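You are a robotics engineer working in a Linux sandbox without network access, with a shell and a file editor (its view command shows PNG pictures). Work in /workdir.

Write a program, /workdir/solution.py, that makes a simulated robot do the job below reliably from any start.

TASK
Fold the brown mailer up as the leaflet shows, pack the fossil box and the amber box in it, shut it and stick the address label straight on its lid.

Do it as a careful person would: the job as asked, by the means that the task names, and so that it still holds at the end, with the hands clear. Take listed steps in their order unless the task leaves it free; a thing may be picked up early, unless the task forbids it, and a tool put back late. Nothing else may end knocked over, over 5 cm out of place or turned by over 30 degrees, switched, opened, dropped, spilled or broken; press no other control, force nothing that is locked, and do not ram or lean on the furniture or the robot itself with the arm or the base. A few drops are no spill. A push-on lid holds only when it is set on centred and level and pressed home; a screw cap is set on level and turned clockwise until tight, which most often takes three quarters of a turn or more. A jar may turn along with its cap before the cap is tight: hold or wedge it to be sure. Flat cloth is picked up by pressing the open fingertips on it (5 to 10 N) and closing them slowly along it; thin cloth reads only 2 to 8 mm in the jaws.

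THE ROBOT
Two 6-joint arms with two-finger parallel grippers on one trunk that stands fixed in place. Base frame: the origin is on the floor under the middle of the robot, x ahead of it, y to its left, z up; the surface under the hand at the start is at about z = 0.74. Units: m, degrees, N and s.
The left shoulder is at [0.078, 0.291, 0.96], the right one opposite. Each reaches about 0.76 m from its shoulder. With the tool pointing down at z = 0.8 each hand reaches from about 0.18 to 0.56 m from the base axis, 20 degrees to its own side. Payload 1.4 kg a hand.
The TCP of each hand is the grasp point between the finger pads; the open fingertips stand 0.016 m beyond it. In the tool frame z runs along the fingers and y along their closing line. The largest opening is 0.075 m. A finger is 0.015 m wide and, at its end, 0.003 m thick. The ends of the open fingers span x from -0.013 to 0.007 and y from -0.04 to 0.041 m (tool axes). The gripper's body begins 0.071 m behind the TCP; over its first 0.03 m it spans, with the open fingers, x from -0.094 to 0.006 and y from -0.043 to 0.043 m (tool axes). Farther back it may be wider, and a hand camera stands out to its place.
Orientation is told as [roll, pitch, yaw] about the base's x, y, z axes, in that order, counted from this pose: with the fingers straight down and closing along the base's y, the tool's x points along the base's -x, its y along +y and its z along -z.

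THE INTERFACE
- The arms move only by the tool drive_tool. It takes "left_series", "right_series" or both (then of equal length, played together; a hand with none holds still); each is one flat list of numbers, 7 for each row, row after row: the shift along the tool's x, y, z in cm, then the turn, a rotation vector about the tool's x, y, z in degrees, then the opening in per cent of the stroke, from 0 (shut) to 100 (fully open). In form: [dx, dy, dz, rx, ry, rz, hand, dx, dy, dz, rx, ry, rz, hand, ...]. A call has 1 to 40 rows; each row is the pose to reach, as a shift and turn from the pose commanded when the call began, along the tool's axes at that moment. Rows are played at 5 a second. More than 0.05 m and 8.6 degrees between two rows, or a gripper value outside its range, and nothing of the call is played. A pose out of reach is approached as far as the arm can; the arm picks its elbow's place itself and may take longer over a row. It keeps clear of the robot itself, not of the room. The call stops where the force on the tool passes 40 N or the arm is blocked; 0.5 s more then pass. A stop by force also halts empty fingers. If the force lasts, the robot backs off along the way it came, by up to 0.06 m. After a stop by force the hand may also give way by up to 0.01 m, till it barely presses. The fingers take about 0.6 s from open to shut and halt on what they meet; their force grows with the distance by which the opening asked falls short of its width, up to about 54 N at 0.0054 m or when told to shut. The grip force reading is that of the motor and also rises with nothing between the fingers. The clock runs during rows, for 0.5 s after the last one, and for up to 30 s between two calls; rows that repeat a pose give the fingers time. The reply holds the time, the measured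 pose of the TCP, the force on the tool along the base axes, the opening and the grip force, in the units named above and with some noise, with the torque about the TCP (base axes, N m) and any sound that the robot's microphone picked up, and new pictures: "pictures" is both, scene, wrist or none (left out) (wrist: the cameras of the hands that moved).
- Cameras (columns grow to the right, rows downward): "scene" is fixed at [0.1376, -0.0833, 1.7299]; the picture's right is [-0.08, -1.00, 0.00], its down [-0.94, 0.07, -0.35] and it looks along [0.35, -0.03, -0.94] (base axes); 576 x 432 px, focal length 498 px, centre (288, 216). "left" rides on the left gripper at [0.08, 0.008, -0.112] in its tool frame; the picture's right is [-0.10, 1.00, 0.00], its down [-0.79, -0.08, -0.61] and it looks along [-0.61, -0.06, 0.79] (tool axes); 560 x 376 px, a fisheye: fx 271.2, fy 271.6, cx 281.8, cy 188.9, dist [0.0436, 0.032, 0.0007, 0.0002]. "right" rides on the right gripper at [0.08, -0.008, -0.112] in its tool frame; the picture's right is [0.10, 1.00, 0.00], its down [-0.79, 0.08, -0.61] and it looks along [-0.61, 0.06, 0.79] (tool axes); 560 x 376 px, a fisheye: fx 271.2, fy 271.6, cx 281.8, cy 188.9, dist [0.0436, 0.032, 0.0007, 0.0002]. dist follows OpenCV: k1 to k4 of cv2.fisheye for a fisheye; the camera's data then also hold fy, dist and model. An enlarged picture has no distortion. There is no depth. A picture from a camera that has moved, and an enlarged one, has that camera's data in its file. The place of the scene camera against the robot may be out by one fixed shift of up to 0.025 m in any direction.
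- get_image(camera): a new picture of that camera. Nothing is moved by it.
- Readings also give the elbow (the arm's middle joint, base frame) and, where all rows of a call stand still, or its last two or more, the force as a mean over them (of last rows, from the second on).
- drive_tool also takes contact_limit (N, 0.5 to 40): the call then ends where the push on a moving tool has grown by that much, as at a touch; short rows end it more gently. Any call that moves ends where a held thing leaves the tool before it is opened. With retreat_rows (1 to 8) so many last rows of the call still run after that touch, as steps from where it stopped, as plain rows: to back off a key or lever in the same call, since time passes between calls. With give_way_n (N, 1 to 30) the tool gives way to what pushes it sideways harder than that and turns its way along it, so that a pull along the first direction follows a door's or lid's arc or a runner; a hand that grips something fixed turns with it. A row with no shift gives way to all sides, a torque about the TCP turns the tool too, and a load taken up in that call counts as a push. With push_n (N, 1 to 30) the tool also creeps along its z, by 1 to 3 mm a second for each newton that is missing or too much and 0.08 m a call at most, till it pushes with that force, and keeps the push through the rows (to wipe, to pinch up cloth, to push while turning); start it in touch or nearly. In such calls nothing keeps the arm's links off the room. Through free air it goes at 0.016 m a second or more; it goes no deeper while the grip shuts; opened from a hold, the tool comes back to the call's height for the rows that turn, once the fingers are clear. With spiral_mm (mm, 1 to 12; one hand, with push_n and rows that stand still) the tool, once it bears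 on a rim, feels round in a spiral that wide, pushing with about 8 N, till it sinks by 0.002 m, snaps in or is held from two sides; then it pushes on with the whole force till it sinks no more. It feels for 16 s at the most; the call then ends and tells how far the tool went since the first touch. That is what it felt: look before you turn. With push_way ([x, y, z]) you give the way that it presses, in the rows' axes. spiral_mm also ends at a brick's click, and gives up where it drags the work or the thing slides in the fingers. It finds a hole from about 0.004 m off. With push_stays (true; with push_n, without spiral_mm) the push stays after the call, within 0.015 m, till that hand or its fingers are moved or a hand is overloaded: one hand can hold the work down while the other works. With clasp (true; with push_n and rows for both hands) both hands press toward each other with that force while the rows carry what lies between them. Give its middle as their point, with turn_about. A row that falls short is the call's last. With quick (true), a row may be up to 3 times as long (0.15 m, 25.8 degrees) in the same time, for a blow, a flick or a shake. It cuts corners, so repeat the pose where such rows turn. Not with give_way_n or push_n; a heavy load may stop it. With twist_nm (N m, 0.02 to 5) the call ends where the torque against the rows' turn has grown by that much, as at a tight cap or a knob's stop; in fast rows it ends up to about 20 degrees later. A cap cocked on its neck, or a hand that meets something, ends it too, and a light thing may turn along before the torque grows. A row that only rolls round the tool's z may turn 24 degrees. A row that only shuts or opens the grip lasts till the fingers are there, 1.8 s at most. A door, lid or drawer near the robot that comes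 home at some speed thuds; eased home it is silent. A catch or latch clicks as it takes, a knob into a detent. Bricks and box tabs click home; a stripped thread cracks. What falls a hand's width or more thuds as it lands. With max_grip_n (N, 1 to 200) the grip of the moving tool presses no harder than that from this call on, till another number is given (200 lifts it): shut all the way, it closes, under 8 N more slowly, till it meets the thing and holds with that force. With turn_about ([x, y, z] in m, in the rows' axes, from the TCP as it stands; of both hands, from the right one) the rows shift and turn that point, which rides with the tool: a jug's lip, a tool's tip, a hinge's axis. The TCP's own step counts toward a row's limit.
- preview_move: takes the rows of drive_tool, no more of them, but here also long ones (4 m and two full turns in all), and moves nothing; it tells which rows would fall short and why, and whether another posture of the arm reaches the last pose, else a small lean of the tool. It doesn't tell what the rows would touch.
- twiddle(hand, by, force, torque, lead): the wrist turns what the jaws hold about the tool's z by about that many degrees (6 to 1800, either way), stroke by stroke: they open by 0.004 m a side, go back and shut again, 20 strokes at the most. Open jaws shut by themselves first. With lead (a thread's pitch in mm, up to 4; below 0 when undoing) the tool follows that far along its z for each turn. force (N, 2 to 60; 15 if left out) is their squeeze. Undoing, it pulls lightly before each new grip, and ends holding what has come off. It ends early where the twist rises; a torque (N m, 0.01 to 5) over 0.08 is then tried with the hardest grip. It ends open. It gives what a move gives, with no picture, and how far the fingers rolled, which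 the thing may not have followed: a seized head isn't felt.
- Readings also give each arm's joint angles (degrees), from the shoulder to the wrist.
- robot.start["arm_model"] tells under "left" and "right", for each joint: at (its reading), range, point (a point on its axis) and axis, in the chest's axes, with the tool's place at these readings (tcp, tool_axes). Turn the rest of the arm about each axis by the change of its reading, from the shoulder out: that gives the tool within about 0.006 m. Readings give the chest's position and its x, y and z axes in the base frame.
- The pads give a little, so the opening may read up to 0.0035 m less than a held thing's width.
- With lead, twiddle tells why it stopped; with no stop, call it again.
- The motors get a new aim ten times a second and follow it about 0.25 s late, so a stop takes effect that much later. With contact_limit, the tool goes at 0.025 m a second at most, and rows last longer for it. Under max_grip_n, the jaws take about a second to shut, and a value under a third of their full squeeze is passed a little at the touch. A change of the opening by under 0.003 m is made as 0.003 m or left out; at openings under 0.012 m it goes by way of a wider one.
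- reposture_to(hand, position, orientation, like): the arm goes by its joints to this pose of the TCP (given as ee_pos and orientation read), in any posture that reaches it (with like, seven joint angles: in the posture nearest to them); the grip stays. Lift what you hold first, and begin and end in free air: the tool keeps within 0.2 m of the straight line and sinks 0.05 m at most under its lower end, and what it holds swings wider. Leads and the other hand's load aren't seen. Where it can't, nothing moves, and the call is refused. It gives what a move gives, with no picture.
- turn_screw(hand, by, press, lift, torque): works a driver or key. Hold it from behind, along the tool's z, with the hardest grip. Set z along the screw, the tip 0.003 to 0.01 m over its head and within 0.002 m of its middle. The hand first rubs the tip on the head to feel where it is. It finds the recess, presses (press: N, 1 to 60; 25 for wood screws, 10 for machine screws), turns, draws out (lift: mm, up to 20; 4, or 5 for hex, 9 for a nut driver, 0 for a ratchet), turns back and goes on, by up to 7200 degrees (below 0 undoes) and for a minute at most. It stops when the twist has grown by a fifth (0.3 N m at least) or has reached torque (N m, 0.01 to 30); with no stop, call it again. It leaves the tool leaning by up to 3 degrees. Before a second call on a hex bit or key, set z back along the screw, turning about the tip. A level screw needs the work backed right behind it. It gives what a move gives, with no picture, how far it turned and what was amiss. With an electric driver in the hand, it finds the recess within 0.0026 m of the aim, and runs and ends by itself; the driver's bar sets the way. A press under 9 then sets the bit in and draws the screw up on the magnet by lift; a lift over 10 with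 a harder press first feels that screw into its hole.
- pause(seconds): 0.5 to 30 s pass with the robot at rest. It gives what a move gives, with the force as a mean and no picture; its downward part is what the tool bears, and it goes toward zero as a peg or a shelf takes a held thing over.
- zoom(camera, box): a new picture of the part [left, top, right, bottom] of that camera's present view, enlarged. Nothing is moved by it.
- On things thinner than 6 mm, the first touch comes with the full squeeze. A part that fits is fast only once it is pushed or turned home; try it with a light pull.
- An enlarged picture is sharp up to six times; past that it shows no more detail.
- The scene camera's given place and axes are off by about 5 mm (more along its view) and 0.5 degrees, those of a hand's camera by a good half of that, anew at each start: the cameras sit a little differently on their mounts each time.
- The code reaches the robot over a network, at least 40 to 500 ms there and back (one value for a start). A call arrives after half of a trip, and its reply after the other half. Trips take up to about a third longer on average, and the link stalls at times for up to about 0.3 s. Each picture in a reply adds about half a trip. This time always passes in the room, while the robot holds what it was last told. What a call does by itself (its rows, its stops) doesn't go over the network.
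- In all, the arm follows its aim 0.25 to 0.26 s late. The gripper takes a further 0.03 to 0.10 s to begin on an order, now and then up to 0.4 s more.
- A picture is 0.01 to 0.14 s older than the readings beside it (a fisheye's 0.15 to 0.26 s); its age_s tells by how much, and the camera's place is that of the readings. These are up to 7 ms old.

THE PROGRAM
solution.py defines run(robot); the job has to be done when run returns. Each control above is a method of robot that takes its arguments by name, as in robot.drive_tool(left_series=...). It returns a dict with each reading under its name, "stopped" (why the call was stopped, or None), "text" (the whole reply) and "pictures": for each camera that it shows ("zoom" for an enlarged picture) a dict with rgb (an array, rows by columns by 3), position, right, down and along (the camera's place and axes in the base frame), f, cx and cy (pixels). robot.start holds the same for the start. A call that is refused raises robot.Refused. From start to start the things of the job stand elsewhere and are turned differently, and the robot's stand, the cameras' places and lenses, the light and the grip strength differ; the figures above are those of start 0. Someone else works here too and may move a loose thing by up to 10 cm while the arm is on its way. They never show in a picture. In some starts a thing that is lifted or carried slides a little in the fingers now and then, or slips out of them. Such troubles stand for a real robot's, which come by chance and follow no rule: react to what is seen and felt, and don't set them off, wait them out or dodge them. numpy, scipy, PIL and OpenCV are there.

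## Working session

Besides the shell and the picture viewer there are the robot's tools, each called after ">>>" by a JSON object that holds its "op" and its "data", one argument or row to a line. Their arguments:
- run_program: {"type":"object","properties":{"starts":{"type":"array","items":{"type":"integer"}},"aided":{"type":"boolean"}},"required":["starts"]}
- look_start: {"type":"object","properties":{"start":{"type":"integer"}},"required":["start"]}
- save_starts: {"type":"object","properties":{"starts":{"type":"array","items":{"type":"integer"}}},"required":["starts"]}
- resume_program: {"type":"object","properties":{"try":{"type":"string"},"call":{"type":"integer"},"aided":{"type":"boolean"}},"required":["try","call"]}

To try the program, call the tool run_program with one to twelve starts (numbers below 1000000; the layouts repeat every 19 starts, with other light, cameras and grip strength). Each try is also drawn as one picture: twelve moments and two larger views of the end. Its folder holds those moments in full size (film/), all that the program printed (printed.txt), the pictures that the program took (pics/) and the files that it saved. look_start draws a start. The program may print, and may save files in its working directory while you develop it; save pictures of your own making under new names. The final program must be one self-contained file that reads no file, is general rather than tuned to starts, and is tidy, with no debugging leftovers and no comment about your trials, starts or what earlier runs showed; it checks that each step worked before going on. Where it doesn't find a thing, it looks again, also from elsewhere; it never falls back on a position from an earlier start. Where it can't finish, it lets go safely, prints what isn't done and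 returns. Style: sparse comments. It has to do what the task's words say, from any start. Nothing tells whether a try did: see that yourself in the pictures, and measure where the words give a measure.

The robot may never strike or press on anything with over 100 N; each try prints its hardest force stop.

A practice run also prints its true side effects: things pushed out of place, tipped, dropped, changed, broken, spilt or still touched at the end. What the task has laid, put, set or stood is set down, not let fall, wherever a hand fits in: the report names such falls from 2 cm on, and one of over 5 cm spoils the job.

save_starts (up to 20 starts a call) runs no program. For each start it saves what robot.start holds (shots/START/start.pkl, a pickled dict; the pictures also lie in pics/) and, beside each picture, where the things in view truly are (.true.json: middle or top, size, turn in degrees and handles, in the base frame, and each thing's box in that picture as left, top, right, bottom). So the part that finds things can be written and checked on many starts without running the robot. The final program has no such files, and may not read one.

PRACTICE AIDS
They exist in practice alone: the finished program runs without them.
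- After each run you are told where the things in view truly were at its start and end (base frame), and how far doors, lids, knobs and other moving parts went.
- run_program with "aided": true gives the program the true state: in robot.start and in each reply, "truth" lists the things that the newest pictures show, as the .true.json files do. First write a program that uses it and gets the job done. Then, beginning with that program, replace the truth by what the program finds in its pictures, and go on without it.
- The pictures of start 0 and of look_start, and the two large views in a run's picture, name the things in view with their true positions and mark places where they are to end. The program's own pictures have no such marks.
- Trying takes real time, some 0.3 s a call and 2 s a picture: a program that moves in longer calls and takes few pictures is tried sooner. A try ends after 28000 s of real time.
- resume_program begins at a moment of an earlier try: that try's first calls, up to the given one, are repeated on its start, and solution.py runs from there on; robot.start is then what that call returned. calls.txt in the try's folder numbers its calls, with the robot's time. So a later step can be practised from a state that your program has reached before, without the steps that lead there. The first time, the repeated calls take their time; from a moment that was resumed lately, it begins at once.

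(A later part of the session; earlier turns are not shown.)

```bash
cd /workdir && cat job.py
```

```text
class Unfinished(Exception):
    """A part of the job could not be done."""
def table(*rows):
    T=np.array(rows,float);return lambda a:[np.interp(a,T[:,0],c) for c in T.T[1:]]
def sight(b,h,thing=None):
    if not(b.look(h,thing) or b.look(h,thing)):raise Trouble(f'the {thing or "mailer"} is not where it was')
def find_mailer(b):
    """Looks for the mailer where it was, then all around, and keeps what fits the picture better."""
    b.doubt(5);share=b.survey()
    if share>.5:return share
    kept=b.x.copy(),b.P.copy();_,x,y,yaw=spot_mailer(b.picture('scene'),b.scene(),b.ang,b.x[:2]);b.assume(0,[x,y,rad(yaw)],[7,7,.07]);afresh=b.survey()
    if afresh<share+.05:b.x[:],b.P=kept
    return max(share,afresh)
def find(b,thing):
    """Looks for a thing with the scene camera, and failing that with the nearer hand's."""
    h=RIGHT if thing==LABEL else LEFT;b.aside();allowed=(abs(GRID-(460,h*215))<(260,325)).all(-1)&(norm(GRID-b.x[:2],axis=-1)>120*(thing==LABEL))
    def spotted(cam,C):
        score,x,y,yaw=spot_thing(cam,C,thing,allowed);b.expect_thing(x,y,rad(yaw),FOOT[thing]);return score>.3
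    def from_above(p):
        b.swing(h,W(h,(*p,1000),(0,20,0),75).moved(inv(b.M)));return spotted(b.picture(HAND[h]),b.A[h].camera()[0]) and b.look(h,thing)>.4
    found=spotted(b.picture('scene'),b.scene()) and b.survey(thing)>.4 or any(map(from_above,((350,300),(440,300),(b.x[0]-30,h*b.x[1]))))
    b.aside()
    if not found:raise Trouble(f'the {thing} is not to be seen')
    b.places[thing]=b.place(thing)
def holds_box(b): return b.A[LEFT].goal.g==0 and b.A[LEFT].w>38
def withdraw(b,h):
    w=b.now(h).slack()
    if not(h==LEFT and holds_box(b)):w=w.but(g=max(w.g,25))
    if norm(w.p)<300:
        with suppress(Trouble):b.move(h,[b.now(h).slack(),w],hold=2);b.move(h,w.but(UP*30-40*w.R[:,2]),step=12)
    with suppress(Trouble):b.aside(h)
def recover(b):
    """Takes the hands that hold nothing away and finds the mailer again."""
    for h in HAND:
        if h not in b.holding:withdraw(b,h)
    b.doubt(4)
    if not(b.holding and b.survey()):b.holding.clear();b.aside();find_mailer(b)
def attempt(b,what,step,done=lambda:True,tries=3):
    """Does a step until its check holds."""
    for _ in range(tries):
        try:
            step()
            if done():return
        except Trouble as trouble:print(f'{what}: {trouble}');recover(b)
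    raise Unfinished(what)
def look_round(b):
    b.aside();b.x[:3]=370,0,0;cam=b.picture('scene');_,x,y,yaw=spot_mailer(cam,b.scene(),b.ang,b.x[:2]);b.assume(0,[x,y,rad(yaw)],[25,25,.1])
    if not b.survey():raise Trouble('the mailer is not to be seen')
    stand=inv(b.M)@frame(Rz(np.clip(yaw,-10,10)),[np.clip(x,340,400),np.clip(y,-70,70),TABLE])
    for k,(p,o) in enumerate((((0,140,110),(-40,5,0)),((60,150,70),(-10,15,-20)))):
        views={h:W(h,p,o,75).moved(stand) for h in HAND};b.go({h:w if k else b.arc(h,w) for h,w in views.items()},free=.5)
        for h in HAND:
            if not k:b.check_mount(h)
            sight(b,h)
    for thing in SIZE:find(b,thing)
    one,two,label=(b.places[thing][:2,3] for thing in SIZE);C=b.scene();_,*foot,yaw=spot_board(cam,C);b.edge=spot_edge(cam,C)
    tray,feeder,board=frames([(*(one+two)/2,np.arctan2(*(one-two)[::-1])),(*label,b.x[THING+2]),(*foot,rad(yaw))])
    b.obstacles=[block(tray,(-105,105),(-55,55),(-50,22)),block(feeder,(-14,105),(-60,60),(-50,75)),block(feeder,(-38,0),(-50,50),(70,78)),block(board@frame(Ry(15)),(0,200),(-210,210),(-50,330))]
def slide(b,goal,press=6):
    """Drags the mailer by a fingertip of each hand."""
    shifts=inv(b.M)@route(b,goal)
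    spots=[((X,120),(yaw,pitch,roll)) for X in(-20,0,25) for yaw,pitch,roll in((-90,12,0),(-90,20,-12),(-60,25,0),(-45,40,0))]
    level=LID*('lid' in b.fixed)
    if level:spots=[((0,60),(0,pitch,-30)) for pitch in(0,25)]
    elif b.ang['back']<5:spots+=[((85,60),(-90,25,-12))]
    elif b.ang['back']>40:spots=[spot for spot in spots if spot[0][0]<0 and not spot[1][2]]
    worth=lambda h,p,o:ease(b,h,[W(h,[*p,level+z],o).moved(shift) for z in(0,60) for shift in shifts[::3]],b.obstacles)
    grips={h:max(spots,key=lambda spot:worth(h,*spot)) for h in HAND};at=lambda h,z,F=0:W(h,[*grips[h][0],level+z],grips[h][1],F=(0,0,-F))
    b.go({h:b.arc(h,[at(h,110).but([-20,h*50,0]),at(h,50)]) for h in HAND})
    for h in HAND:sight(b,h)
    b.go({h:at(h,14) for h in HAND},free=1);b.go({h:at(h,2,press) for h in HAND},step=4);drag=.55*press
    for _ in range(4):
        local={h:b.tip(h) for h in HAND};paths={};shifts=inv(b.M)@route(b,goal)
        for h in HAND:
            way=[at(h,2,press).but(p=[*local[h][:2],level+2]).moved(shift) for shift in shifts];speed=np.gradient([w.p for w in way],axis=0)
            paths[h]=[w.but(F=w.F+drag*v/max(norm(v),2)) for w,v in zip(way,speed)]
        b.go(paths,step=12);drag=min(drag+.6,.8*press);one,two=(app(b.M,b.tip(h)) for h in HAND);heading=lambda v:np.arctan2(*-v[:2]*[1,-1])
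        b.x[2]=heading(one-two)-heading(local[LEFT]-local[RIGHT]);b.x[:2]=((one+two)/2-Rv(UP*b.x[2])@(local[LEFT]+local[RIGHT])/2)[:2];b.doubt(7)
        seen=[b.look(h) for h in HAND]
        if not all(seen) or norm((goal-b.x[:3])*[1,1,120])<7 or max(norm((b.tip(h)-at(h,2).p)*[1,1.3,0]) for h in HAND)>28:break
    here={h:at(h,2).but(p=b.tip(h)) for h in HAND};b.go({h:[w.but(F=-UP*3),w.but(UP*15)] for h,w in here.items()});b.aside();b.doubt(3);find_mailer(b)
def carry(b,h,goal):
    """Drags the mailer by its pinched front wall."""
    w=b.now(h);light=w.but(F=-UP*2);b.move(h,light);way=route(b,goal);b.x[:3]=goal
    b.move(h,[light.moved(inv(b.M)@M) for M in way[1:]],step=12);b.move(h,w,hold=3);b.doubt(7);b.survey();b.look(h);b.move(h,w.but(p=[*b.tip(h)[:2],w.p[2]]))
def comfort_here(b,steps): return comfort(b,steps,b.x[None,:3])[0]
def settle(b,steps,later=(),enough=20):
    """Brings the mailer to where the hands can do these steps."""
    for _ in range(4):
        if comfort_here(b,steps)>enough and(not later or comfort_here(b,later)>5):return
        standing='front' in b.fixed and 'lid' not in b.fixed
        if standing and not b.holding:take_front(b,max(HAND,key=lambda h:comfort_here(b,do(take_front,h))))
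        goal=best_place(b,steps,later)[1];later=();enough=min(enough,14)
        if norm((goal-b.x[:3])*[1,1,120])<10:return
        if standing:carry(b,*b.holding,goal)
        else:slide(b,goal)
def make_room(b,steps,later=()): attempt(b,'moving the mailer',lambda:settle(b,steps,later))
def work(b,what,step,h,done=lambda:True,tries=3): attempt(b,what,lambda:(settle(b,do(step,h),enough=3),step(b,h)),done,tries)
def press_down(b,h,where,p,o,F,g,pull=(0,0),aside=0):
    if b.holding.get(h)==where:return
    at=lambda z,F=(0,0,0):W(h,[*p[:2],p[2]+z],o,g,0,F)
    b.swing(h,[at(110).but([-50*aside,h*70*aside,0]),at(40)]);sight(b,h);b.move(h,at(17));b.move(h,at(2),step=6);b.bear(h,at(0,[*pull,-F]),where)
def lift_off(b,h,z):
    w=b.now(h).slack();b.move(h,[w.but(UP*4),w.but(UP*z)]);b.holding.pop(h,None)
class Flap:
    """A free edge of a panel, lifted to bend a crease of yield moment M; the creases in give bend along elastically."""
    def __init__(s,b,h,panel,point,normal,hinge,M,yaw,give={},held='base'):
        vars(s).update(b=b,h=h,panel=next(iter(named(LEFT,**{panel:0}))),p=np.array([*point,CARD/2]),n=np.array([*normal,0.]),hinge=hinge,M=M,yaw=yaw,give=give,held=held)
        s.way=-np.sign(s.n@Rz(yaw)[:,1]);s.g=30;s.off=np.zeros(3);s.flat=unit(s.n);s.before={k:b.angle(h,k) for k in give};s.note()
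    def note(s): s.rest=max(s.b.angle(s.h,s.hinge),0);s.most=max(14,s.rest/.45+10)
    def measure(s,rest):
        s.b.expect(8,s.h,**{s.hinge:rest});s.b.look(s.h);s.b.survey();s.note()
    def load(s,a): return np.clip((a-s.rest)/(s.most-s.rest),0,1)
    def frame(s,a,more=0):
        T=fold(named(LEFT,**{s.hinge:a+more},**{k:s.before[k]+v*s.load(a) for k,v in s.give.items()}));return inv(T[s.held])@T[s.panel]
    def edge(s,a): return app(s.frame(a),s.p)+s.off
    def lever(s,a,inset=0): return app(s.frame(a,1)-s.frame(a),s.p-inset*s.n)/rad(1)
    def finger(s,p,lean,pitch,F=(0,0,0)): return W(s.h,p,(s.yaw,pitch,s.way*lean),s.g,-s.way,np.array(F))
    def at(s,a,lean,pitch,inset=0,N=0,load=1):
        T=s.frame(a);F=-N*T[:3,:3]@s.n;v=s.lever(a,inset);F=F+T[:3,2]*(s.M*s.load(a)-F@v)/(T[:3,2]@v)
        return s.finger(app(T,s.p-inset*s.n)+s.off,lean,pitch,F*load+.2*N*UP)
    def flick(s,N,top,pitch,lean=8):
        """Catches the edge of a flat panel on a finger's pad and lifts it; tells whether it stayed on the pad."""
        b,h=s.b,s.h;e=s.p*[1,1,0];p=e+s.n*9;w=lambda p,F=(0,0,0):s.finger(p,lean,pitch,F)
        b.swing(h,[w(p+UP*90-s.n*30),w(p+UP*35)]);sight(b,h);b.move(h,w(p+UP*12),step=4,free=1);b.move(h,w(p-UP),step=3);e=e+UP*b.tip(h)[2]
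        b.move(h,[w(e+s.n*9,-UP),w(e,-s.n*2-UP)],step=2,hold=1);b.move(h,[w(e,-s.n*2-UP*4.5),w(e,-s.n*N-UP*4)],step=2);s.off=(b.tip(h)*[1,h,1]-s.p)*[1,1,0]
        b.move(h,[s.at(0,lean,pitch,0,N).but(UP*2)]+[s.at(a,lean,pitch,0,N) for a in(7,14,top)],step=24);held=b.force(h)*[1,h,1]@s.n<-1.8
        s.most,s.rest=top,.43*(top-10);back=s.rest+.2*(top-s.rest)
        b.move(h,[s.at(back,lean,pitch,0,2),s.at(back,lean,pitch,-14,0,0)],step=14);s.off*=0;s.measure(s.rest if held else 3);return held
    def loosen(s,*how):
        if not any(s.edge(s.rest)[2]>18 or s.flick(*how) and s.edge(s.rest)[2]>11 for _ in range(6)):raise Trouble('the edge does not come up')
    def lifting(s,a,N,tilt,depth):
        lean,pitch=tilt(a)[:2];v=s.lever(a);shut=s.g==0
        up=rad(np.clip(lean-18*shut+14,0,90-np.degrees(np.arctan2(-v@s.flat,v[2]))));d=UP*np.sin(up)-s.flat*np.cos(up)
        return s.finger(s.edge(a)-UP*depth-s.flat*(depth*np.tan(rad(lean))-shut*(3+.3*depth)),lean,pitch,d*max(N,s.M*s.load(a)/(d@v)))
    def under(s,N,tilt,top,depth=14,step=7):
        """Gets a finger under the raised edge and lifts it to the angle top."""
        b,h,a0=s.b,s.h,s.rest;beside=lambda z:s.finger(s.edge(s.rest)+s.flat*12+UP*z,*tilt(s.rest)[:2])
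        if norm(b.now(h).p-beside(30).p)>70:b.swing(h,beside(70));sight(b,h)
        b.move(h,beside(28));sight(b,h);s.note();a0=s.rest;first=min(depth,s.edge(a0)[2]-7)
        b.move(h,beside(6),step=6,free=1);b.move(h,beside(-first),step=6);b.move(h,[s.lifting(a0,N*.6,tilt,first),s.lifting(a0,N,tilt,first)],step=4)
        b.expect(max(4,(top-a0)/4),h,**{s.hinge:max(a0,.5*(top-10))})
        b.move(h,[s.lifting(a0+(top-a0)*t,N,tilt,first+(depth-first)*t) for t in(.08,.2,.4,.6,.8,1)],step=step)
    def let_down(s,tilt,top,keep):
        s.most,s.rest=top,max(s.rest,keep*(top-10));s.b.move(s.h,[s.lifting(a,.3,tilt,14) for a in np.linspace(top,s.rest,4)[1:]],step=14)
        s.b.move(s.h,s.b.now(s.h).slack().but(s.n*[16,16*s.h,0]))
def wing(b,h,hinge,yaw,give,held='base'): return Flap(b,h,'wing',(200.5,98.4),(.947,.321),hinge,320,yaw,give,held)
def crease_back(b,h):
    press_down(b,-h,'base',(0,-5,3),(-90,30,0),15,30,(3,-1));f=wing(b,h,'back',-64,dict(lid=13,wing=10));tilt=table((0,18,15),(50,15,35))
    f.loosen(4,32,12);f.under(1.5,tilt,58,step=14);f.let_down(tilt,58,.45);f.measure(f.rest)
def crease_front(b,h):
    """Holds the front wall down and lifts all the rest by a wing."""
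    press_down(b,-h,'front wall',(-65,15,3),(-90,14,0),15,0,(2,-1));f=wing(b,h,'front',-80,dict(back=25,lid=7,wing=5),'front');tilt=table((0,12,20),(14,22,30),(42,12,30))
    def held(front,back,g=0):
        T=fold({'front':front,'back':back,'lid':6});p=app(inv(T['front'])@T['wingL'],f.p-18*f.n);x,_,z=p+[54,0,0]
        return W(h,p,(-90,30,front+back-84),g,0,np.array([-z,0,x])*320/(x*x+z*z))
    f.under(1,tilt,f.most,18,14);start=f.most,f.before['back']+25;b.move(h,held(*start,6),step=8);b.move(h,held(*start),hold=3);b.check_pinch(h)
    b.expect(6,front=10);b.move(h,[held(30,41),held(43,36)],step=10);b.wait(8);b.move(h,held(38,36).on(h).but(g=30),step=10);f.let_down(tilt,43,.5);lift_off(b,-h,60)
    b.expect(5,front=15,back=b.ang['back']);b.expect(8,h,wing=5);b.look(-h);b.look(h);b.survey()
def hold_side(b,h): press_down(b,h,'side',(-15,186,3),(0,0,0),22,30)
def raise_back(b,h):
    hold_side(b,-h);f=wing(b,h,'back',-85,dict(lid=13,wing=10));f.g=0
    tilt=table((20,18,25,14),(55,18,43,14),(85,15,45,14),(100,15,45,42),(135,0,40,42));f.under(1.5,tilt,max(65,f.rest+8),step=14);f.give=dict(lid=9,wing=5);extra=0;b.expect(20,back=55)
    for angles in((80,88),(100,112),(124,134)):
        path=[f.at(a,*tilt(a)) for a in angles];b.move(h,[w.but(F=w.F+extra) for w in path],step=10);extra=.7*(b.force(h)-path[-1].F)*[1,1,0]
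    b.wait(25);f.most,f.rest=135,77
    b.move(h,[f.at(a,*tilt(a)) for a in np.linspace(135,f.rest,5)[1:]]+[f.at(f.rest-12,*tilt(f.rest)[:2],inset) for inset in(14,-25)],step=14)
    b.move(h,b.now(h).but([0,h*80,0]));b.expect(20,back=75);b.expect(8,h,wing=b.angle(h,'wing'));b.aside(h);b.survey()
def press_back(b,h):
    hold_side(b,-h);tilt=table((60,-36,-50),(75,-24,-46),(100,-10,-40),(125,0,-25),(145,-5,-12))
    def at(a,F=0,off=0,down=0):
        T=fold({'back':a})['back'];return W(h,app(T,[101,66,-6-off]),(0,*tilt(a)),F=T[:3,2]*F-UP*down)
    way_in=lambda w:[w.but([-30,h*130,110]),w.but([12,h*90,70]),w.but([6,h*30,22]),w]
    b.swing(h,way_in(at(b.ang['back'],0,9))[:2]);sight(b,h);a0=b.ang['back'];b.move(h,way_in(at(a0,0,9))[2:],step=15,free=1)
    b.move(h,[at(a,7*(a-a0)/(135-a0)) for a in np.linspace(a0,133,7)],step=9);reached=138
    for k in range(7):
        b.expect(5,back=max(138,reached));b.expect(8,earBL=-8,earBR=-8);b.survey();reached=b.ang['back'];b.expect(10,back=80)
        if reached>142.5:break
        b.move(h,at(138+k,7+k*.6,0,2+k*1.2),step=5,hold=5)
    b.wait(30);b.move(h,[at(a,7*(a-86)/54) for a in np.linspace(140,86,5)],step=12);b.move(h,way_in(at(81,0,9))[::-1],step=20)
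    b.expect(8,back=86);b.expect(7,earBL=-9,earBR=-9);b.aside();b.survey()
def raise_front(b,h):
    press_down(b,-h,'floor',(-3,50,3),(-90,38,0),15,42,(-2.5,0),1);f=Flap(b,h,'front',(-112.6,56),(-1,0),'front',320,-90)
    f.under(2,table((15,25,25),(55,22,35),(86,0,35)),86,18);grip=lambda z,pitch,g,F:W(h,(-54,58,z),(-90,pitch,0),g,-1,F)
    b.move(h,[grip(40,36,20,(5,0,0)),grip(10,36,20,(4.5,0,-3)),grip(10,36,8,(3,0,-3))],step=8);b.move(h,grip(10,36,0,(0,0,-3)),hold=3);b.check_pinch(h)
    w=b.now(-h).slack();b.move(-h,[w.but(UP*5),w.but([0,-h*60,70]),w.but([0,-h*140,110])]);b.aside(-h)
    b.bear(h,grip(7,30,0,(0,0,-17)),'front',hold=10);b.fix(front=90);b.doubt(4);b.survey()
def take_front(b,h):
    if b.holding.get(h)=='front':return
    at=lambda z,g,F=0:W(h,(-55,47+(z-36)*.4,z),(-90,35,0),g,0,(0,0,-F))
    b.swing(h,[at(130,44).but([-20,0,0]),at(85,44)]);sight(b,h);b.move(h,at(36,44),step=12,free=1);b.move(h,at(36,0),hold=3,max_grip_n=200);b.check_pinch(h)
    b.bear(h,at(36,0,15),'front',hold=3);b.doubt(4);b.survey()
def let_go(b,h):
    if h not in b.holding:return
    w=b.now(h).slack();b.move(h,[w,w.but([-6,0,3],g=36)],hold=2);b.move(h,w.but([-6,h*30,70],g=36),step=12);b.aside(h)
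def turn_ear(b,h,ear,wall,tilt,r,height,top,M=100,extra=0):
< truncated lines 197-220 >
...si),(0,SIDE_PITCH,psi-90),g,0,U(outer+90)*M/59)
    b.move(h,held(10,80,70,6),step=8);b.move(h,held(10,80,70),hold=3);b.check_pinch(h);b.expect(10,h,outer=40,top=20);b.expect(3,h,inner=1)
    b.move(h,[held(16,82,190),held(35,90,190),held(55,97,200),held(70,101,210),held(80,104,230)],step=8);b.wait(3)
    b.move(h,[held(60,85,100),held(40,65,0),held(40,65,0,24),held(40,65,0,24,85)],step=12);b.move(h,b.now(h).but(U(-25)*[1,45*h,45]))
    b.look(h);b.survey()
def roll_side(b,h):
    """Stands the outer wall up and turns the inner wall over it with the open fingers."""
    a0=b.angle(h,'outer');p0=b.angle(h,'top')+b.angle(h,'inner')
    def spot(outer,phi,r,off=0):
        top=min(phi-min(8,(phi-p0)/4),95);corner=SIDE+59.1*U(outer);return corner,corner+6.8*U(outer+top)+(r-6.8)*U(outer+phi)+(2.5+off)*U(outer+phi-90)
    def push(outer,phi,r,off=0):
        corner,p=spot(outer,phi,r,off);F=np.linalg.solve([np.cross([1,0,0],p-c)[1:] for c in(SIDE,corner)],[200*(outer-a0)/(90-a0),80*min(1,(phi-p0)/28)])
        return W(h,p,(0,SIDE_PITCH,-42),44,-1,[0,*F])
    def turn(phi,r,F):
        back=np.array([SIDE[0],87.2,35]);d=spot(90,phi,r)[1]-back;return W(h,back,(0,SIDE_PITCH,-np.degrees(np.arctan2(d[2],-d[1]))),norm(d),1,[0,*F])
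    def prop(outer,r,roll,off=0): return W(h,SIDE+r*U(outer)+(1.4+off)*U(outer-90),(0,SIDE_PITCH,roll),75,1,U(outer+90)*(outer-32)*3/r)
    if p0<55:
        b.move(h,[push(a0,p0,70,25),push(a0,p0,22,14)],step=15,free=1)
        b.move(h,[push(a0,p0,22),push((a0+90)/2,p0+11,23),push(89,52,25),push(90,68,26),push(90,82,28)],step=7)
    else:
        b.swing(h,prop(32,125,-60,8));sight(b,h);b.move(h,[prop(32,50,-60,8),prop(47,51,-59),prop(62,52,-58),prop(76,50,-55),prop(90,48,-52)],step=7)
    b.expect(6,h,outer=40,top=55,inner=45);b.move(h,[turn(95,28,(-3,-2.7)),turn(115,29,(-4,-3)),turn(135,30,(-4.5,-3)),turn(155,32,(-4.5,-3))],step=7)
    if norm(b.tip(h)-b.now(h).p)>16:raise Trouble('the inner wall does not turn in')
def astride(h,z,g,F=(0,0,0),X=SIDE[0],Y=82.2,roll=0): return W(h,(X,Y,z),(0,SIDE_PITCH,roll),g,0,F)
def turn_down(b,h):
    at=partial(astride,h,Y=74,roll=4);b.move(h,[at(30,24,(0,-3,-6),Y=76),at(12,28,(0,-3,-11)),at(17,28,(0,-3,0))],step=4)
def lock_side(b,h):
    """Pinches both walls and pushes the inner one down until its tabs click into the floor."""
    at=partial(astride,h);push=27
    for z in(18,24):
        b.move(h,at(z,0,roll=4),hold=6,max_grip_n=200);b.check_pinch(h,7,20)
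        if b.tip(h)[2]>36:raise Trouble('the fingers do not get astride the side wall')
        b.move(h,at(z,0),max_grip_n=15,hold=3)
        for grip in(15,13,11,9):
            try:b.move(h,at(12,0,(9,0,-push)),hold=7,max_grip_n=grip)
            except Trouble:push-=3
            if b.clicks>1:break
        b.move(h,at(7,0,(4,0,-20)),max_grip_n=200,hold=3);b.move(h,[at(9,0),at(12,26)],hold=2)
        if b.clicks:break
        b.move(h,at(24,26),step=4)
    b.move(h,at(84,26,X=-30),step=12);b.aside(h)
def close_side(b,h):
    if b.clicks:return
    if b.angle(h,'outer')<30 and b.angle(h,'top')+b.angle(h,'inner')<55:lift_side(b,h)
    if 'back' not in b.fixed:
        b.expect(4,back=b.ang['back']);b.look(h);b.survey()
        if b.ang['back']<85:nudge_back(b,h)
    roll_side(b,h);turn_down(b,h);lock_side(b,h)
def side_steps(h): return [partial(step,h=h) for step in(back_ear,front_ear,close_side)]
def fold_over(b,what,step,h,hinge,good,fair):
    """Folds a flap, again if need be, until it stays at a good angle, or in the end at a fair one."""
    with suppress(Unfinished):work(b,what,step,h,lambda:b.angle(h,hinge)>good)
    if b.angle(h,hinge)<fair:raise Unfinished(what)
def fold_side(b,h):
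    name=HAND[h];b.clicks=0;make_room(b,side_steps(h))
    fold_over(b,f'folding in the {name} back ear',back_ear,h,'earB',74 if 'back' in b.fixed else 84,70)
    if b.ang['back']<82:work(b,'standing the back wall up',nudge_back,h,lambda:b.ang['back']>80)
    fold_over(b,f'folding in the {name} front ear',front_ear,h,'earF',74,66)
    work(b,f'rolling the {name} side wall',close_side,h,lambda:b.clicks>0,4)
    b.fix(h,outer=89.6,top=82,inner=98,earF=90,earB=90,front=89.5,back=89.5);b.doubt(4);b.survey()
def box_grip(p,g=0,F=0,roll=0): return W(LEFT,p,(0,30,roll),g,0,(0,0,-F))
def in_mailer(b,thing): return(abs((inv(b.M)@b.places[thing])[:2,3])<(50,75)).all()
def over_box(b,place,turn,roll,heights=(7,45,85,130,190),g=72): return [box_grip((-6,0,z),g,0,roll).moved(inv(b.M)@place@frame(Rz(turn))) for z in heights]
def best_grip(b,thing,blocks=()):
    """The turn and the roll of the hand with which a box is easiest to take."""
    worth=lambda how:min(ease(b,LEFT,over_box(b,b.places[thing],*how),[*b.obstacles[1:],*blocks]),24)-abs(how[1])/2
    return max(product((0,180),(0,-10,10,-20,20)),key=worth)
def take_box(b,thing):
    how=best_grip(b,thing,[(O@inv(b.M),half) for O,half in OPEN_MAILER]);at=lambda *heights,g=72:over_box(b,b.place(thing),*how,heights,g);width=SIZE[thing][1]
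    b.swing(LEFT,at(190,80),free=1);sight(b,LEFT,thing);b.move(LEFT,at(40),free=1);sight(b,LEFT,thing)
    b.move(LEFT,at(7),step=12);b.put_back=b.A[LEFT].goal;b.move(LEFT,at(7,g=0),hold=4,max_grip_n=14);b.check_pinch(LEFT,width-6,width+4)
    b.move(LEFT,at(25,g=0),step=12);b.check_pinch(LEFT,width-6,width+4);b.move(LEFT,at(190,g=0))
def put_box(b,thing=FOSSIL,Y=-28):
    """Sets the held box down in the mailer; tells whether it is then seen there."""
    width=SIZE[thing][1];held=partial(b.check_pinch,LEFT,width-6,width+4);at=lambda X,z,*grip:box_grip((X,Y,z),*grip);outside=box_grip((-45,170,185))
    b.swing(LEFT,outside);held();b.move(LEFT,at(-20,90),free=1);held();sight(b,LEFT)
    b.move(LEFT,[at(-5,55),at(-3,14)],step=12);held();b.move(LEFT,at(-3,9,0,2),step=4,hold=2);b.move(LEFT,at(-3,9,width+5,1),hold=6)
    b.move(LEFT,[box_grip(p,width+5) for p in((-5,Y*.85,40),(-25,Y*.7,90))],step=15,max_grip_n=200)
    b.expect_thing(*app(b.M,(3,Y,0))[:2],b.x[2],TABLE+CARD);seen=b.look(LEFT,thing);b.move(LEFT,outside.but(g=width+5),step=15);b.aside();return seen
def make_way(b):
    """Brings the mailer to where the hand gets into it, and past it to the boxes."""
    waiting=[thing for thing in(FOSSIL,AMBER) if thing in b.places and not in_mailer(b,thing)]
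    b.reserved=[app(b.M@w.T(),HULL) for thing in waiting for w in over_box(b,b.places[thing],*best_grip(b,thing))]
    settle(b,[partial(put_box,Y=Y) for Y in(-28,31)],enough=14);b.reserved=[]
    for h in list(b.holding):let_go(b,h);b.doubt(4);b.survey()
def pack(b,thing,Y):
    """Puts a box into the mailer, and tells how far to the left it lies there."""
    def step():
        if not holds_box(b):
            make_way(b);find(b,thing)
            if in_mailer(b,thing):return
            make_way(b);take_box(b,thing)
        if put_box(b,thing,Y):b.places[thing]=b.place(thing)
        else:find(b,thing)
    attempt(b,f'packing the {thing}',step,lambda:in_mailer(b,thing),5);return(inv(b.M)@b.places.pop(thing))[1,3]
def fold_wing(b,h):
    take_front(b,-h);lid=table((0,0),(14,10),(60,8),(90,2),(160,-4))
    turn_ear(b,h,'wing',lambda a:lid(a)[0],table((0,15,12,-45),(45,15,15,-45),(90,0,42,-40),(160,-10,56,-27)),40,121,160,80,.5)
def bend_tuck(b,h,top=76,lean=42):
    take_front(b,-h);upright=fold({'back':90})['tuck']
    def at(a,g=0,out=0,M=0):
        w=W(h,app(upright,[244+out*np.cos(rad(lean)),48+out*np.sin(rad(lean)),CARD/2]),(-90,lean,0),g)
        return w.moved(fold({**b.ang,'tuck':a})['tuck']@inv(upright)).but(F=(M/103,0,0))
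    a0=b.ang['tuck'];b.swing(h,[at(a0,44,70).but([-40,h*70,0]),at(a0,44,50)]);sight(b,h);b.move(h,at(a0,44),step=12,free=1);b.move(h,at(a0),hold=3);b.check_pinch(h);rest=.6*(top-10);b.expect(12,tuck=rest)
    b.move(h,[at(a,M=170) for a in np.linspace(max(a0,14),top,4)]);b.wait(6)
    b.move(h,[at(rest),at(rest,30),at(rest,30,50)],step=15);b.expect(3,lid=0);b.look(h);b.aside(h);b.survey()
def shut(b,h,Y=24,r=35):
    """Takes the corner of lid and tuck flap between the fingers, leads the flap in, and presses the lid down."""
    def spots(lid,tuck,off=0):
        T=fold({**b.ang,'lid':lid,'tuck':tuck});return app(T['tuck'],[216+r,Y,-off]),app(T['lid'],[216-r,Y,0]),app(T['lid'],[(112.9,Y,0),(216,Y,0)])
    def hand(p,tilt,g,side,F):
        w=W(h,p,(-90,25,0),g,side,F);R=Ry(-tilt)@w.R;return w.but(-2.5*R[:,2],R=R)
    def press(lid,tuck,tilt,g,moments=(0,0),off=0):
        p,_,hinges=spots(lid,tuck,off);Fx,Fz=np.linalg.solve(np.cross([0,-1,0],p-hinges)[:,::2],moments);return hand(p,tilt,g,-1,(Fx,0,Fz))
    def grip(lid):
        front,rear,hinges=spots(lid,118);p=(front+rear)/2;d=rear-front;x,_,z=hinges[0]-p;down=min(4.5,200/x)
        return hand(p,np.degrees(np.arctan2(d[2],d[0])),norm(d),0,((200-down*x)/z,0,-down))
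    home=lambda lid,tilt,g,F:hand(spots(lid,90)[1],tilt,g,1,(0,0,-F));clear=lambda off:press(b.ang['lid'],b.ang['tuck'],0,66,off=off)
    b.swing(h,[clear(12).but([-30,h*130,30]),clear(12).but(UP*30)]);b.expect(4,lid=b.ang['lid']);sight(b,h);b.move(h,clear(10),step=15,free=1)
    a0=b.ang['tuck'];lid=b.ang['lid']+12;first=[clear(0),press(lid,a0+10,0,66,(170,55))]
    b.move(h,first+[press(lid,a,(60-a)/3,66-(a-60)/5,(170,165*min(1,(a-a0)/(.8*a0+10)))) for a in np.linspace(a0+25,112,4)],step=6,hold=2)
    b.move(h,grip(lid),step=7,hold=3)
    astray=lambda:norm((b.tip(h)-b.now(h).p)[::2])
    if astray()>12:b.expect(15,tuck=50);raise Trouble('the tuck flap does not fold')
    b.move(h,[grip(a) for a in np.linspace(lid,66,5)[1:]],step=7);b.expect(8,lid=20,tuck=58)
    if astray()>16:b.move(h,[grip(40),grip(22),press(22,85,-10,62),clear(6)],step=10);raise Trouble('the lid does not go down')
    b.move(h,[home(67,14,46,4.5),home(70,8,60,4.5),home(80,4,64,5),home(90,0,66,6)],step=7);b.move(h,home(90,0,66,14),hold=5);b.wait(10)
    b.expect(10,lid=90-np.clip(b.tip(h)[2]-b.now(h).p[2],0,50));b.expect(3,tuck=88);withdraw(b,h);b.doubt(4)
    if not find_mailer(b):raise Trouble('the shut mailer is not to be seen')
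def slope(a): return np.array([-np.cos(rad(a)),0,np.sin(rad(a))])
LID=61;ADDRESS=frame(p=(3,-20,LID));BAR=np.array([-12.5,0,0]);BITE=14
def label_grip(O,tilt): return lambda p,g=0:P(p,Ry(tilt)@np.c_[[0,1,0],UP,[1,0,0]],g,-1).moved(O)
def pinch_path(O,tilt):
    w=label_grip(O,tilt);at=lambda a:BAR+25*slope(a)-BITE*slope(tilt)
    peel=[w(BAR+[du,0,dz]+(25-BITE)*slope(tilt)) for du,dz in((1,12),(8,32),(16,56),(5,95))]
    return [w(at(0)+[-16,0,55],60),w(at(0)+[-16,0,-1],60)]+[w(at(tilt*k),60) for k in(0,.33,.67)]+[w(at(tilt),g) for g in range(60,-1,-10)]+peel
def take_label(b):
    """Gets a finger under the label's free end, pinches it and peels it off."""
    find(b,LABEL);path=lambda tilt:pinch_path(inv(b.M)@b.place(LABEL),tilt);tilt=max(range(30,76,9),key=lambda t:ease(b,RIGHT,path(t),b.obstacles[1:2])-t*.45);b.swing(RIGHT,path(tilt)[0],free=1)
    for k in(1,2):sight(b,RIGHT,LABEL);b.move(RIGHT,path(tilt)[k],step=7,free=1)
    b.look(RIGHT,LABEL);b.move(RIGHT,path(tilt)[3:-4],step=4,hold=3,max_grip_n=200);b.move(RIGHT,path(tilt)[-4:],step=10)
def hold_lid(b): press_down(b,LEFT,'lid',(32,68,LID),(0,0,-42),12,0)
def lay_label(b,tilt=48):
    """Lays the label down from its far end, and draws the finger out from under it."""
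    hold_lid(b);grip=label_grip(ADDRESS,tilt);at=lambda far,middle,z=0:grip([37.5,0,z]+25*slope(tilt*far)+25*slope(tilt*middle)+(25-BITE)*slope(tilt))
    b.swing(RIGHT,at(1,1,60),free=1);b.look(RIGHT);b.move(RIGHT,at(1,1,12),step=8,free=1);b.look(RIGHT);b.move(RIGHT,[at(1,1),at(.5,.67),at(0,.33),at(0,0)],step=4)
    w=at(0,0).but(g=14);b.move(RIGHT,w,hold=2);b.move(RIGHT,[w.but([-12,0,-3]),w.but([-28,0,0],F=(-3,0,0)),w.but([-40,0,25],F=(-3,0,0))],step=4);b.aside(RIGHT);b.aside(LEFT)
def over_label(u,z,F=0): return W(RIGHT,(u,0,z),(0,20,0),40,0,(0,0,-F)).moved(ADDRESS)
def label_on_lid(b):
    find_mailer(b);b.swing(RIGHT,over_label(35,60));sight(b,RIGHT);O=b.M@ADDRESS;b.expect_thing(*O[:2,3],b.x[2],O[2,3])
    return b.look(RIGHT,LABEL)>.4 and norm(b.place(LABEL)[:2,3]-O[:2,3])<22
def smooth_label(b):
    b.swing(RIGHT,over_label(25,50));sight(b,RIGHT)
    for u in(25,0,-25):b.move(RIGHT,[over_label(u,20),over_label(u,8)]);b.move(RIGHT,[over_label(u,0),over_label(u,0,5)],step=5,hold=2);lift_off(b,RIGHT,20)
    b.aside()
def do(step,*hands): return [partial(step,h=h) for h in hands]
def crease_steps(h): return do(crease_back,h)+do(crease_front,h)
def raise_steps(h): return do(raise_back,h)+do(press_back,h)
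def handier(b,steps,later=lambda h:(),bias=0): return max(HAND,key=lambda h:best_place(b,steps(h),steps(h)+list(later(h)))[0]+bias*h)
def survey_table(b): attempt(b,'finding the mailer',lambda:look_round(b))
def crease_walls(b):
    h=handier(b,crease_steps,raise_steps);make_room(b,crease_steps(h),crease_steps(h)+raise_steps(h))
    work(b,'creasing the back wall',crease_back,h,lambda:b.ang['back']>14)
    work(b,'creasing the front wall',crease_front,h,lambda:b.ang['front']>11,4);b.aside()
def stand_back(b):
    h=handier(b,raise_steps);make_room(b,raise_steps(h))
    work(b,'raising the back wall',raise_back,h,lambda:b.ang['back']>58)
    work(b,'setting the back wall',press_back,h,lambda:b.ang['back']>72)
def stand_front(b):
    both=lambda h:do(raise_front,h)+side_steps(-h);h=handier(b,lambda h:do(raise_front,h),both);make_room(b,do(raise_front,h),both(h))
    work(b,'raising the front wall',raise_front,h)
def first_side(b): fold_side(b,-next(iter(b.holding)))
def second_side(b):
    h,=b.holding;let_go(b,h);work(b,'holding the front wall',take_front,-h);fold_side(b,h)
def pack_boxes(b): pack(b,AMBER,31 if pack(b,FOSSIL,-28)<0 else -35);find_mailer(b)
def fold_lid(b):
    for h in(RIGHT,LEFT):
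        let_go(b,h);work(b,'holding the front wall',take_front,-h);make_room(b,do(fold_wing,h))
        fold_over(b,f'folding the {HAND[h]} wing',fold_wing,h,'wing',88,78)
    make_room(b,do(bend_tuck,LEFT)+do(shut,LEFT)+[lambda b:(b.holding.clear(),lay_label(b))])
    work(b,'bending the tuck flap',bend_tuck,LEFT,lambda:b.ang['tuck']>25)
def shut_lid(b):
    let_go(b,RIGHT);b.doubt(4);b.survey();attempt(b,'shutting the lid',lambda:shut(b,LEFT),lambda:b.ang['lid']>84);b.fix(lid=91,tuck=88,wingL=92,wingR=92)
def label_lid(b):
    attempt(b,'sticking the label on',lambda:(settle(b,[lay_label],enough=8),take_label(b),lay_label(b)),lambda:label_on_lid(b))
    attempt(b,'pressing the label down',lambda:smooth_label(b))
STAGES=[survey_table,crease_walls,stand_back,stand_front,first_side,second_side,pack_boxes,fold_lid,shut_lid,label_lid]
def give_up(b):
    """Sets down a box that is still held, and takes both hands away."""
    b.holding.clear()
    if holds_box(b):
        with suppress(Trouble):w=b.put_back.moved(inv(b.M));b.swing(LEFT,[w.but(UP*60,g=0),w.but(UP*2,g=0),w],hold=3)
    for h in HAND:withdraw(b,h)
def run(robot):
    b=Rig(robot)
    try:
        for stage in STAGES:stage(b)
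    except(Unfinished,Trouble) as reason:
        print(f'Not done: {reason}, and what comes after it.');give_up(b)
```

```bash
cd /workdir && sed -n 195,222p job.py
```

```text
    w=b.now(h).slack();b.move(h,[w,w.but([-6,0,3],g=36)],hold=2);b.move(h,w.but([-6,h*30,70],g=36),step=12);b.aside(h)
def turn_ear(b,h,ear,wall,tilt,r,height,top,M=100,extra=0):
    """Sweeps an ear or a wing round past its place and lets it spring back; wall gives its carrier's angle meanwhile."""
    parent,_,pivot,outline=PANELS[ear+'L'];X=np.sign(outline[0][0])*(54+height)
    def at(a,load=1,off=0):
        T=fold({**b.ang,parent:wall(a),ear+'L':a})[ear+'L'];return W(h,app(T,[X,pivot+r-min(a,60)/6,-3-off]),tilt(a),F=T[:3,2]*M*load/r)
    first=lambda:at(b.angle(h,ear),0,14);b.swing(h,[first().but([0,h*25,150]),first().but([0,h*25,60])],step=20);sight(b,h);a0=b.angle(h,ear)
    b.move(h,[first().but([0,h*25,30]),first()],step=20);rest=.6*(top-10);b.expect(30,h,**{ear:rest})
    b.move(h,[at(a0,0)]+[at(a) for a in np.linspace(max(14,a0+10),top,8)],step=7);b.insist(h,extra);b.wait(25)
    b.move(h,[at(a,load) for a,load in zip(np.linspace(top,rest,4)[1:],(.6,.3,0))]+[at(rest,0,10)],step=12)
    w=b.now(h);b.move(h,[w.but([-10,h*25,40]),w.but([-25,h*50,100])])
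    if parent not in b.fixed:b.expect(8,**{parent:wall(top)})
    b.look(h);b.expect(5,h,**{ear:b.angle(h,ear)});b.aside(h);b.survey()
def back_ear(b,h):
    free='back' not in b.fixed;wall=lambda a:np.interp(a,(0,14,60,125),(b.ang['back'],88,84,75) if free else(89,89,88,84))
    turn_ear(b,h,'earB',wall,table((0,15,12,-45),(45,15,15,-45),(90,0,42,-40),(150,-10,46,-27)),39,22,150 if free else 145)
def front_ear(b,h): turn_ear(b,h,'earF',lambda a:88,lambda a:(-90,38,0),38,28,126)
def nudge_back(b,h):
    at=lambda X,Y=106,Z=104,F=0:W(h,(X,Y,Z),(0,22,-35),F=(-F,0,0));X=86+120/np.tan(rad(b.ang['back']))
    b.swing(h,[at(0,200,120),at(X,175,110),at(X)]);b.move(h,at(57,F=1),step=10);b.move(h,at(90),step=10);b.move(h,[at(95,175,110),at(0,200,120)])
    b.expect(8,back=84);b.aside(h);b.survey()
def U(a): return np.array([0,np.cos(rad(a)),np.sin(rad(a))])
SIDE=np.array([-5,85.6,1.4]);SIDE_PITCH=27
def lift_side(b,h):
    f=Flap(b,h,'inner',(-5,207.2),(0,1),'top',80,5,dict(outer=10,inner=13));f.loosen(3,45,8);f.yaw=0;f.under(1,table((15,25,10),(57,10,SIDE_PITCH)),57,18)
    held=lambda outer,psi,M,g=0,r=38:W(h,SIDE+59.1*U(outer)+6.8*U(psi-8)+r*U(psi),(0,SIDE_PITCH,psi-90),g,0,U(outer+90)*M/59)
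    b.move(h,held(10,80,70,6),step=8);b.move(h,held(10,80,70),hold=3);b.check_pinch(h);b.expect(10,h,outer=40,top=20);b.expect(3,h,inner=1)
    b.move(h,[held(16,82,190),held(35,90,190),held(55,97,200),held(70,101,210),held(80,104,230)],step=8);b.wait(3)
```

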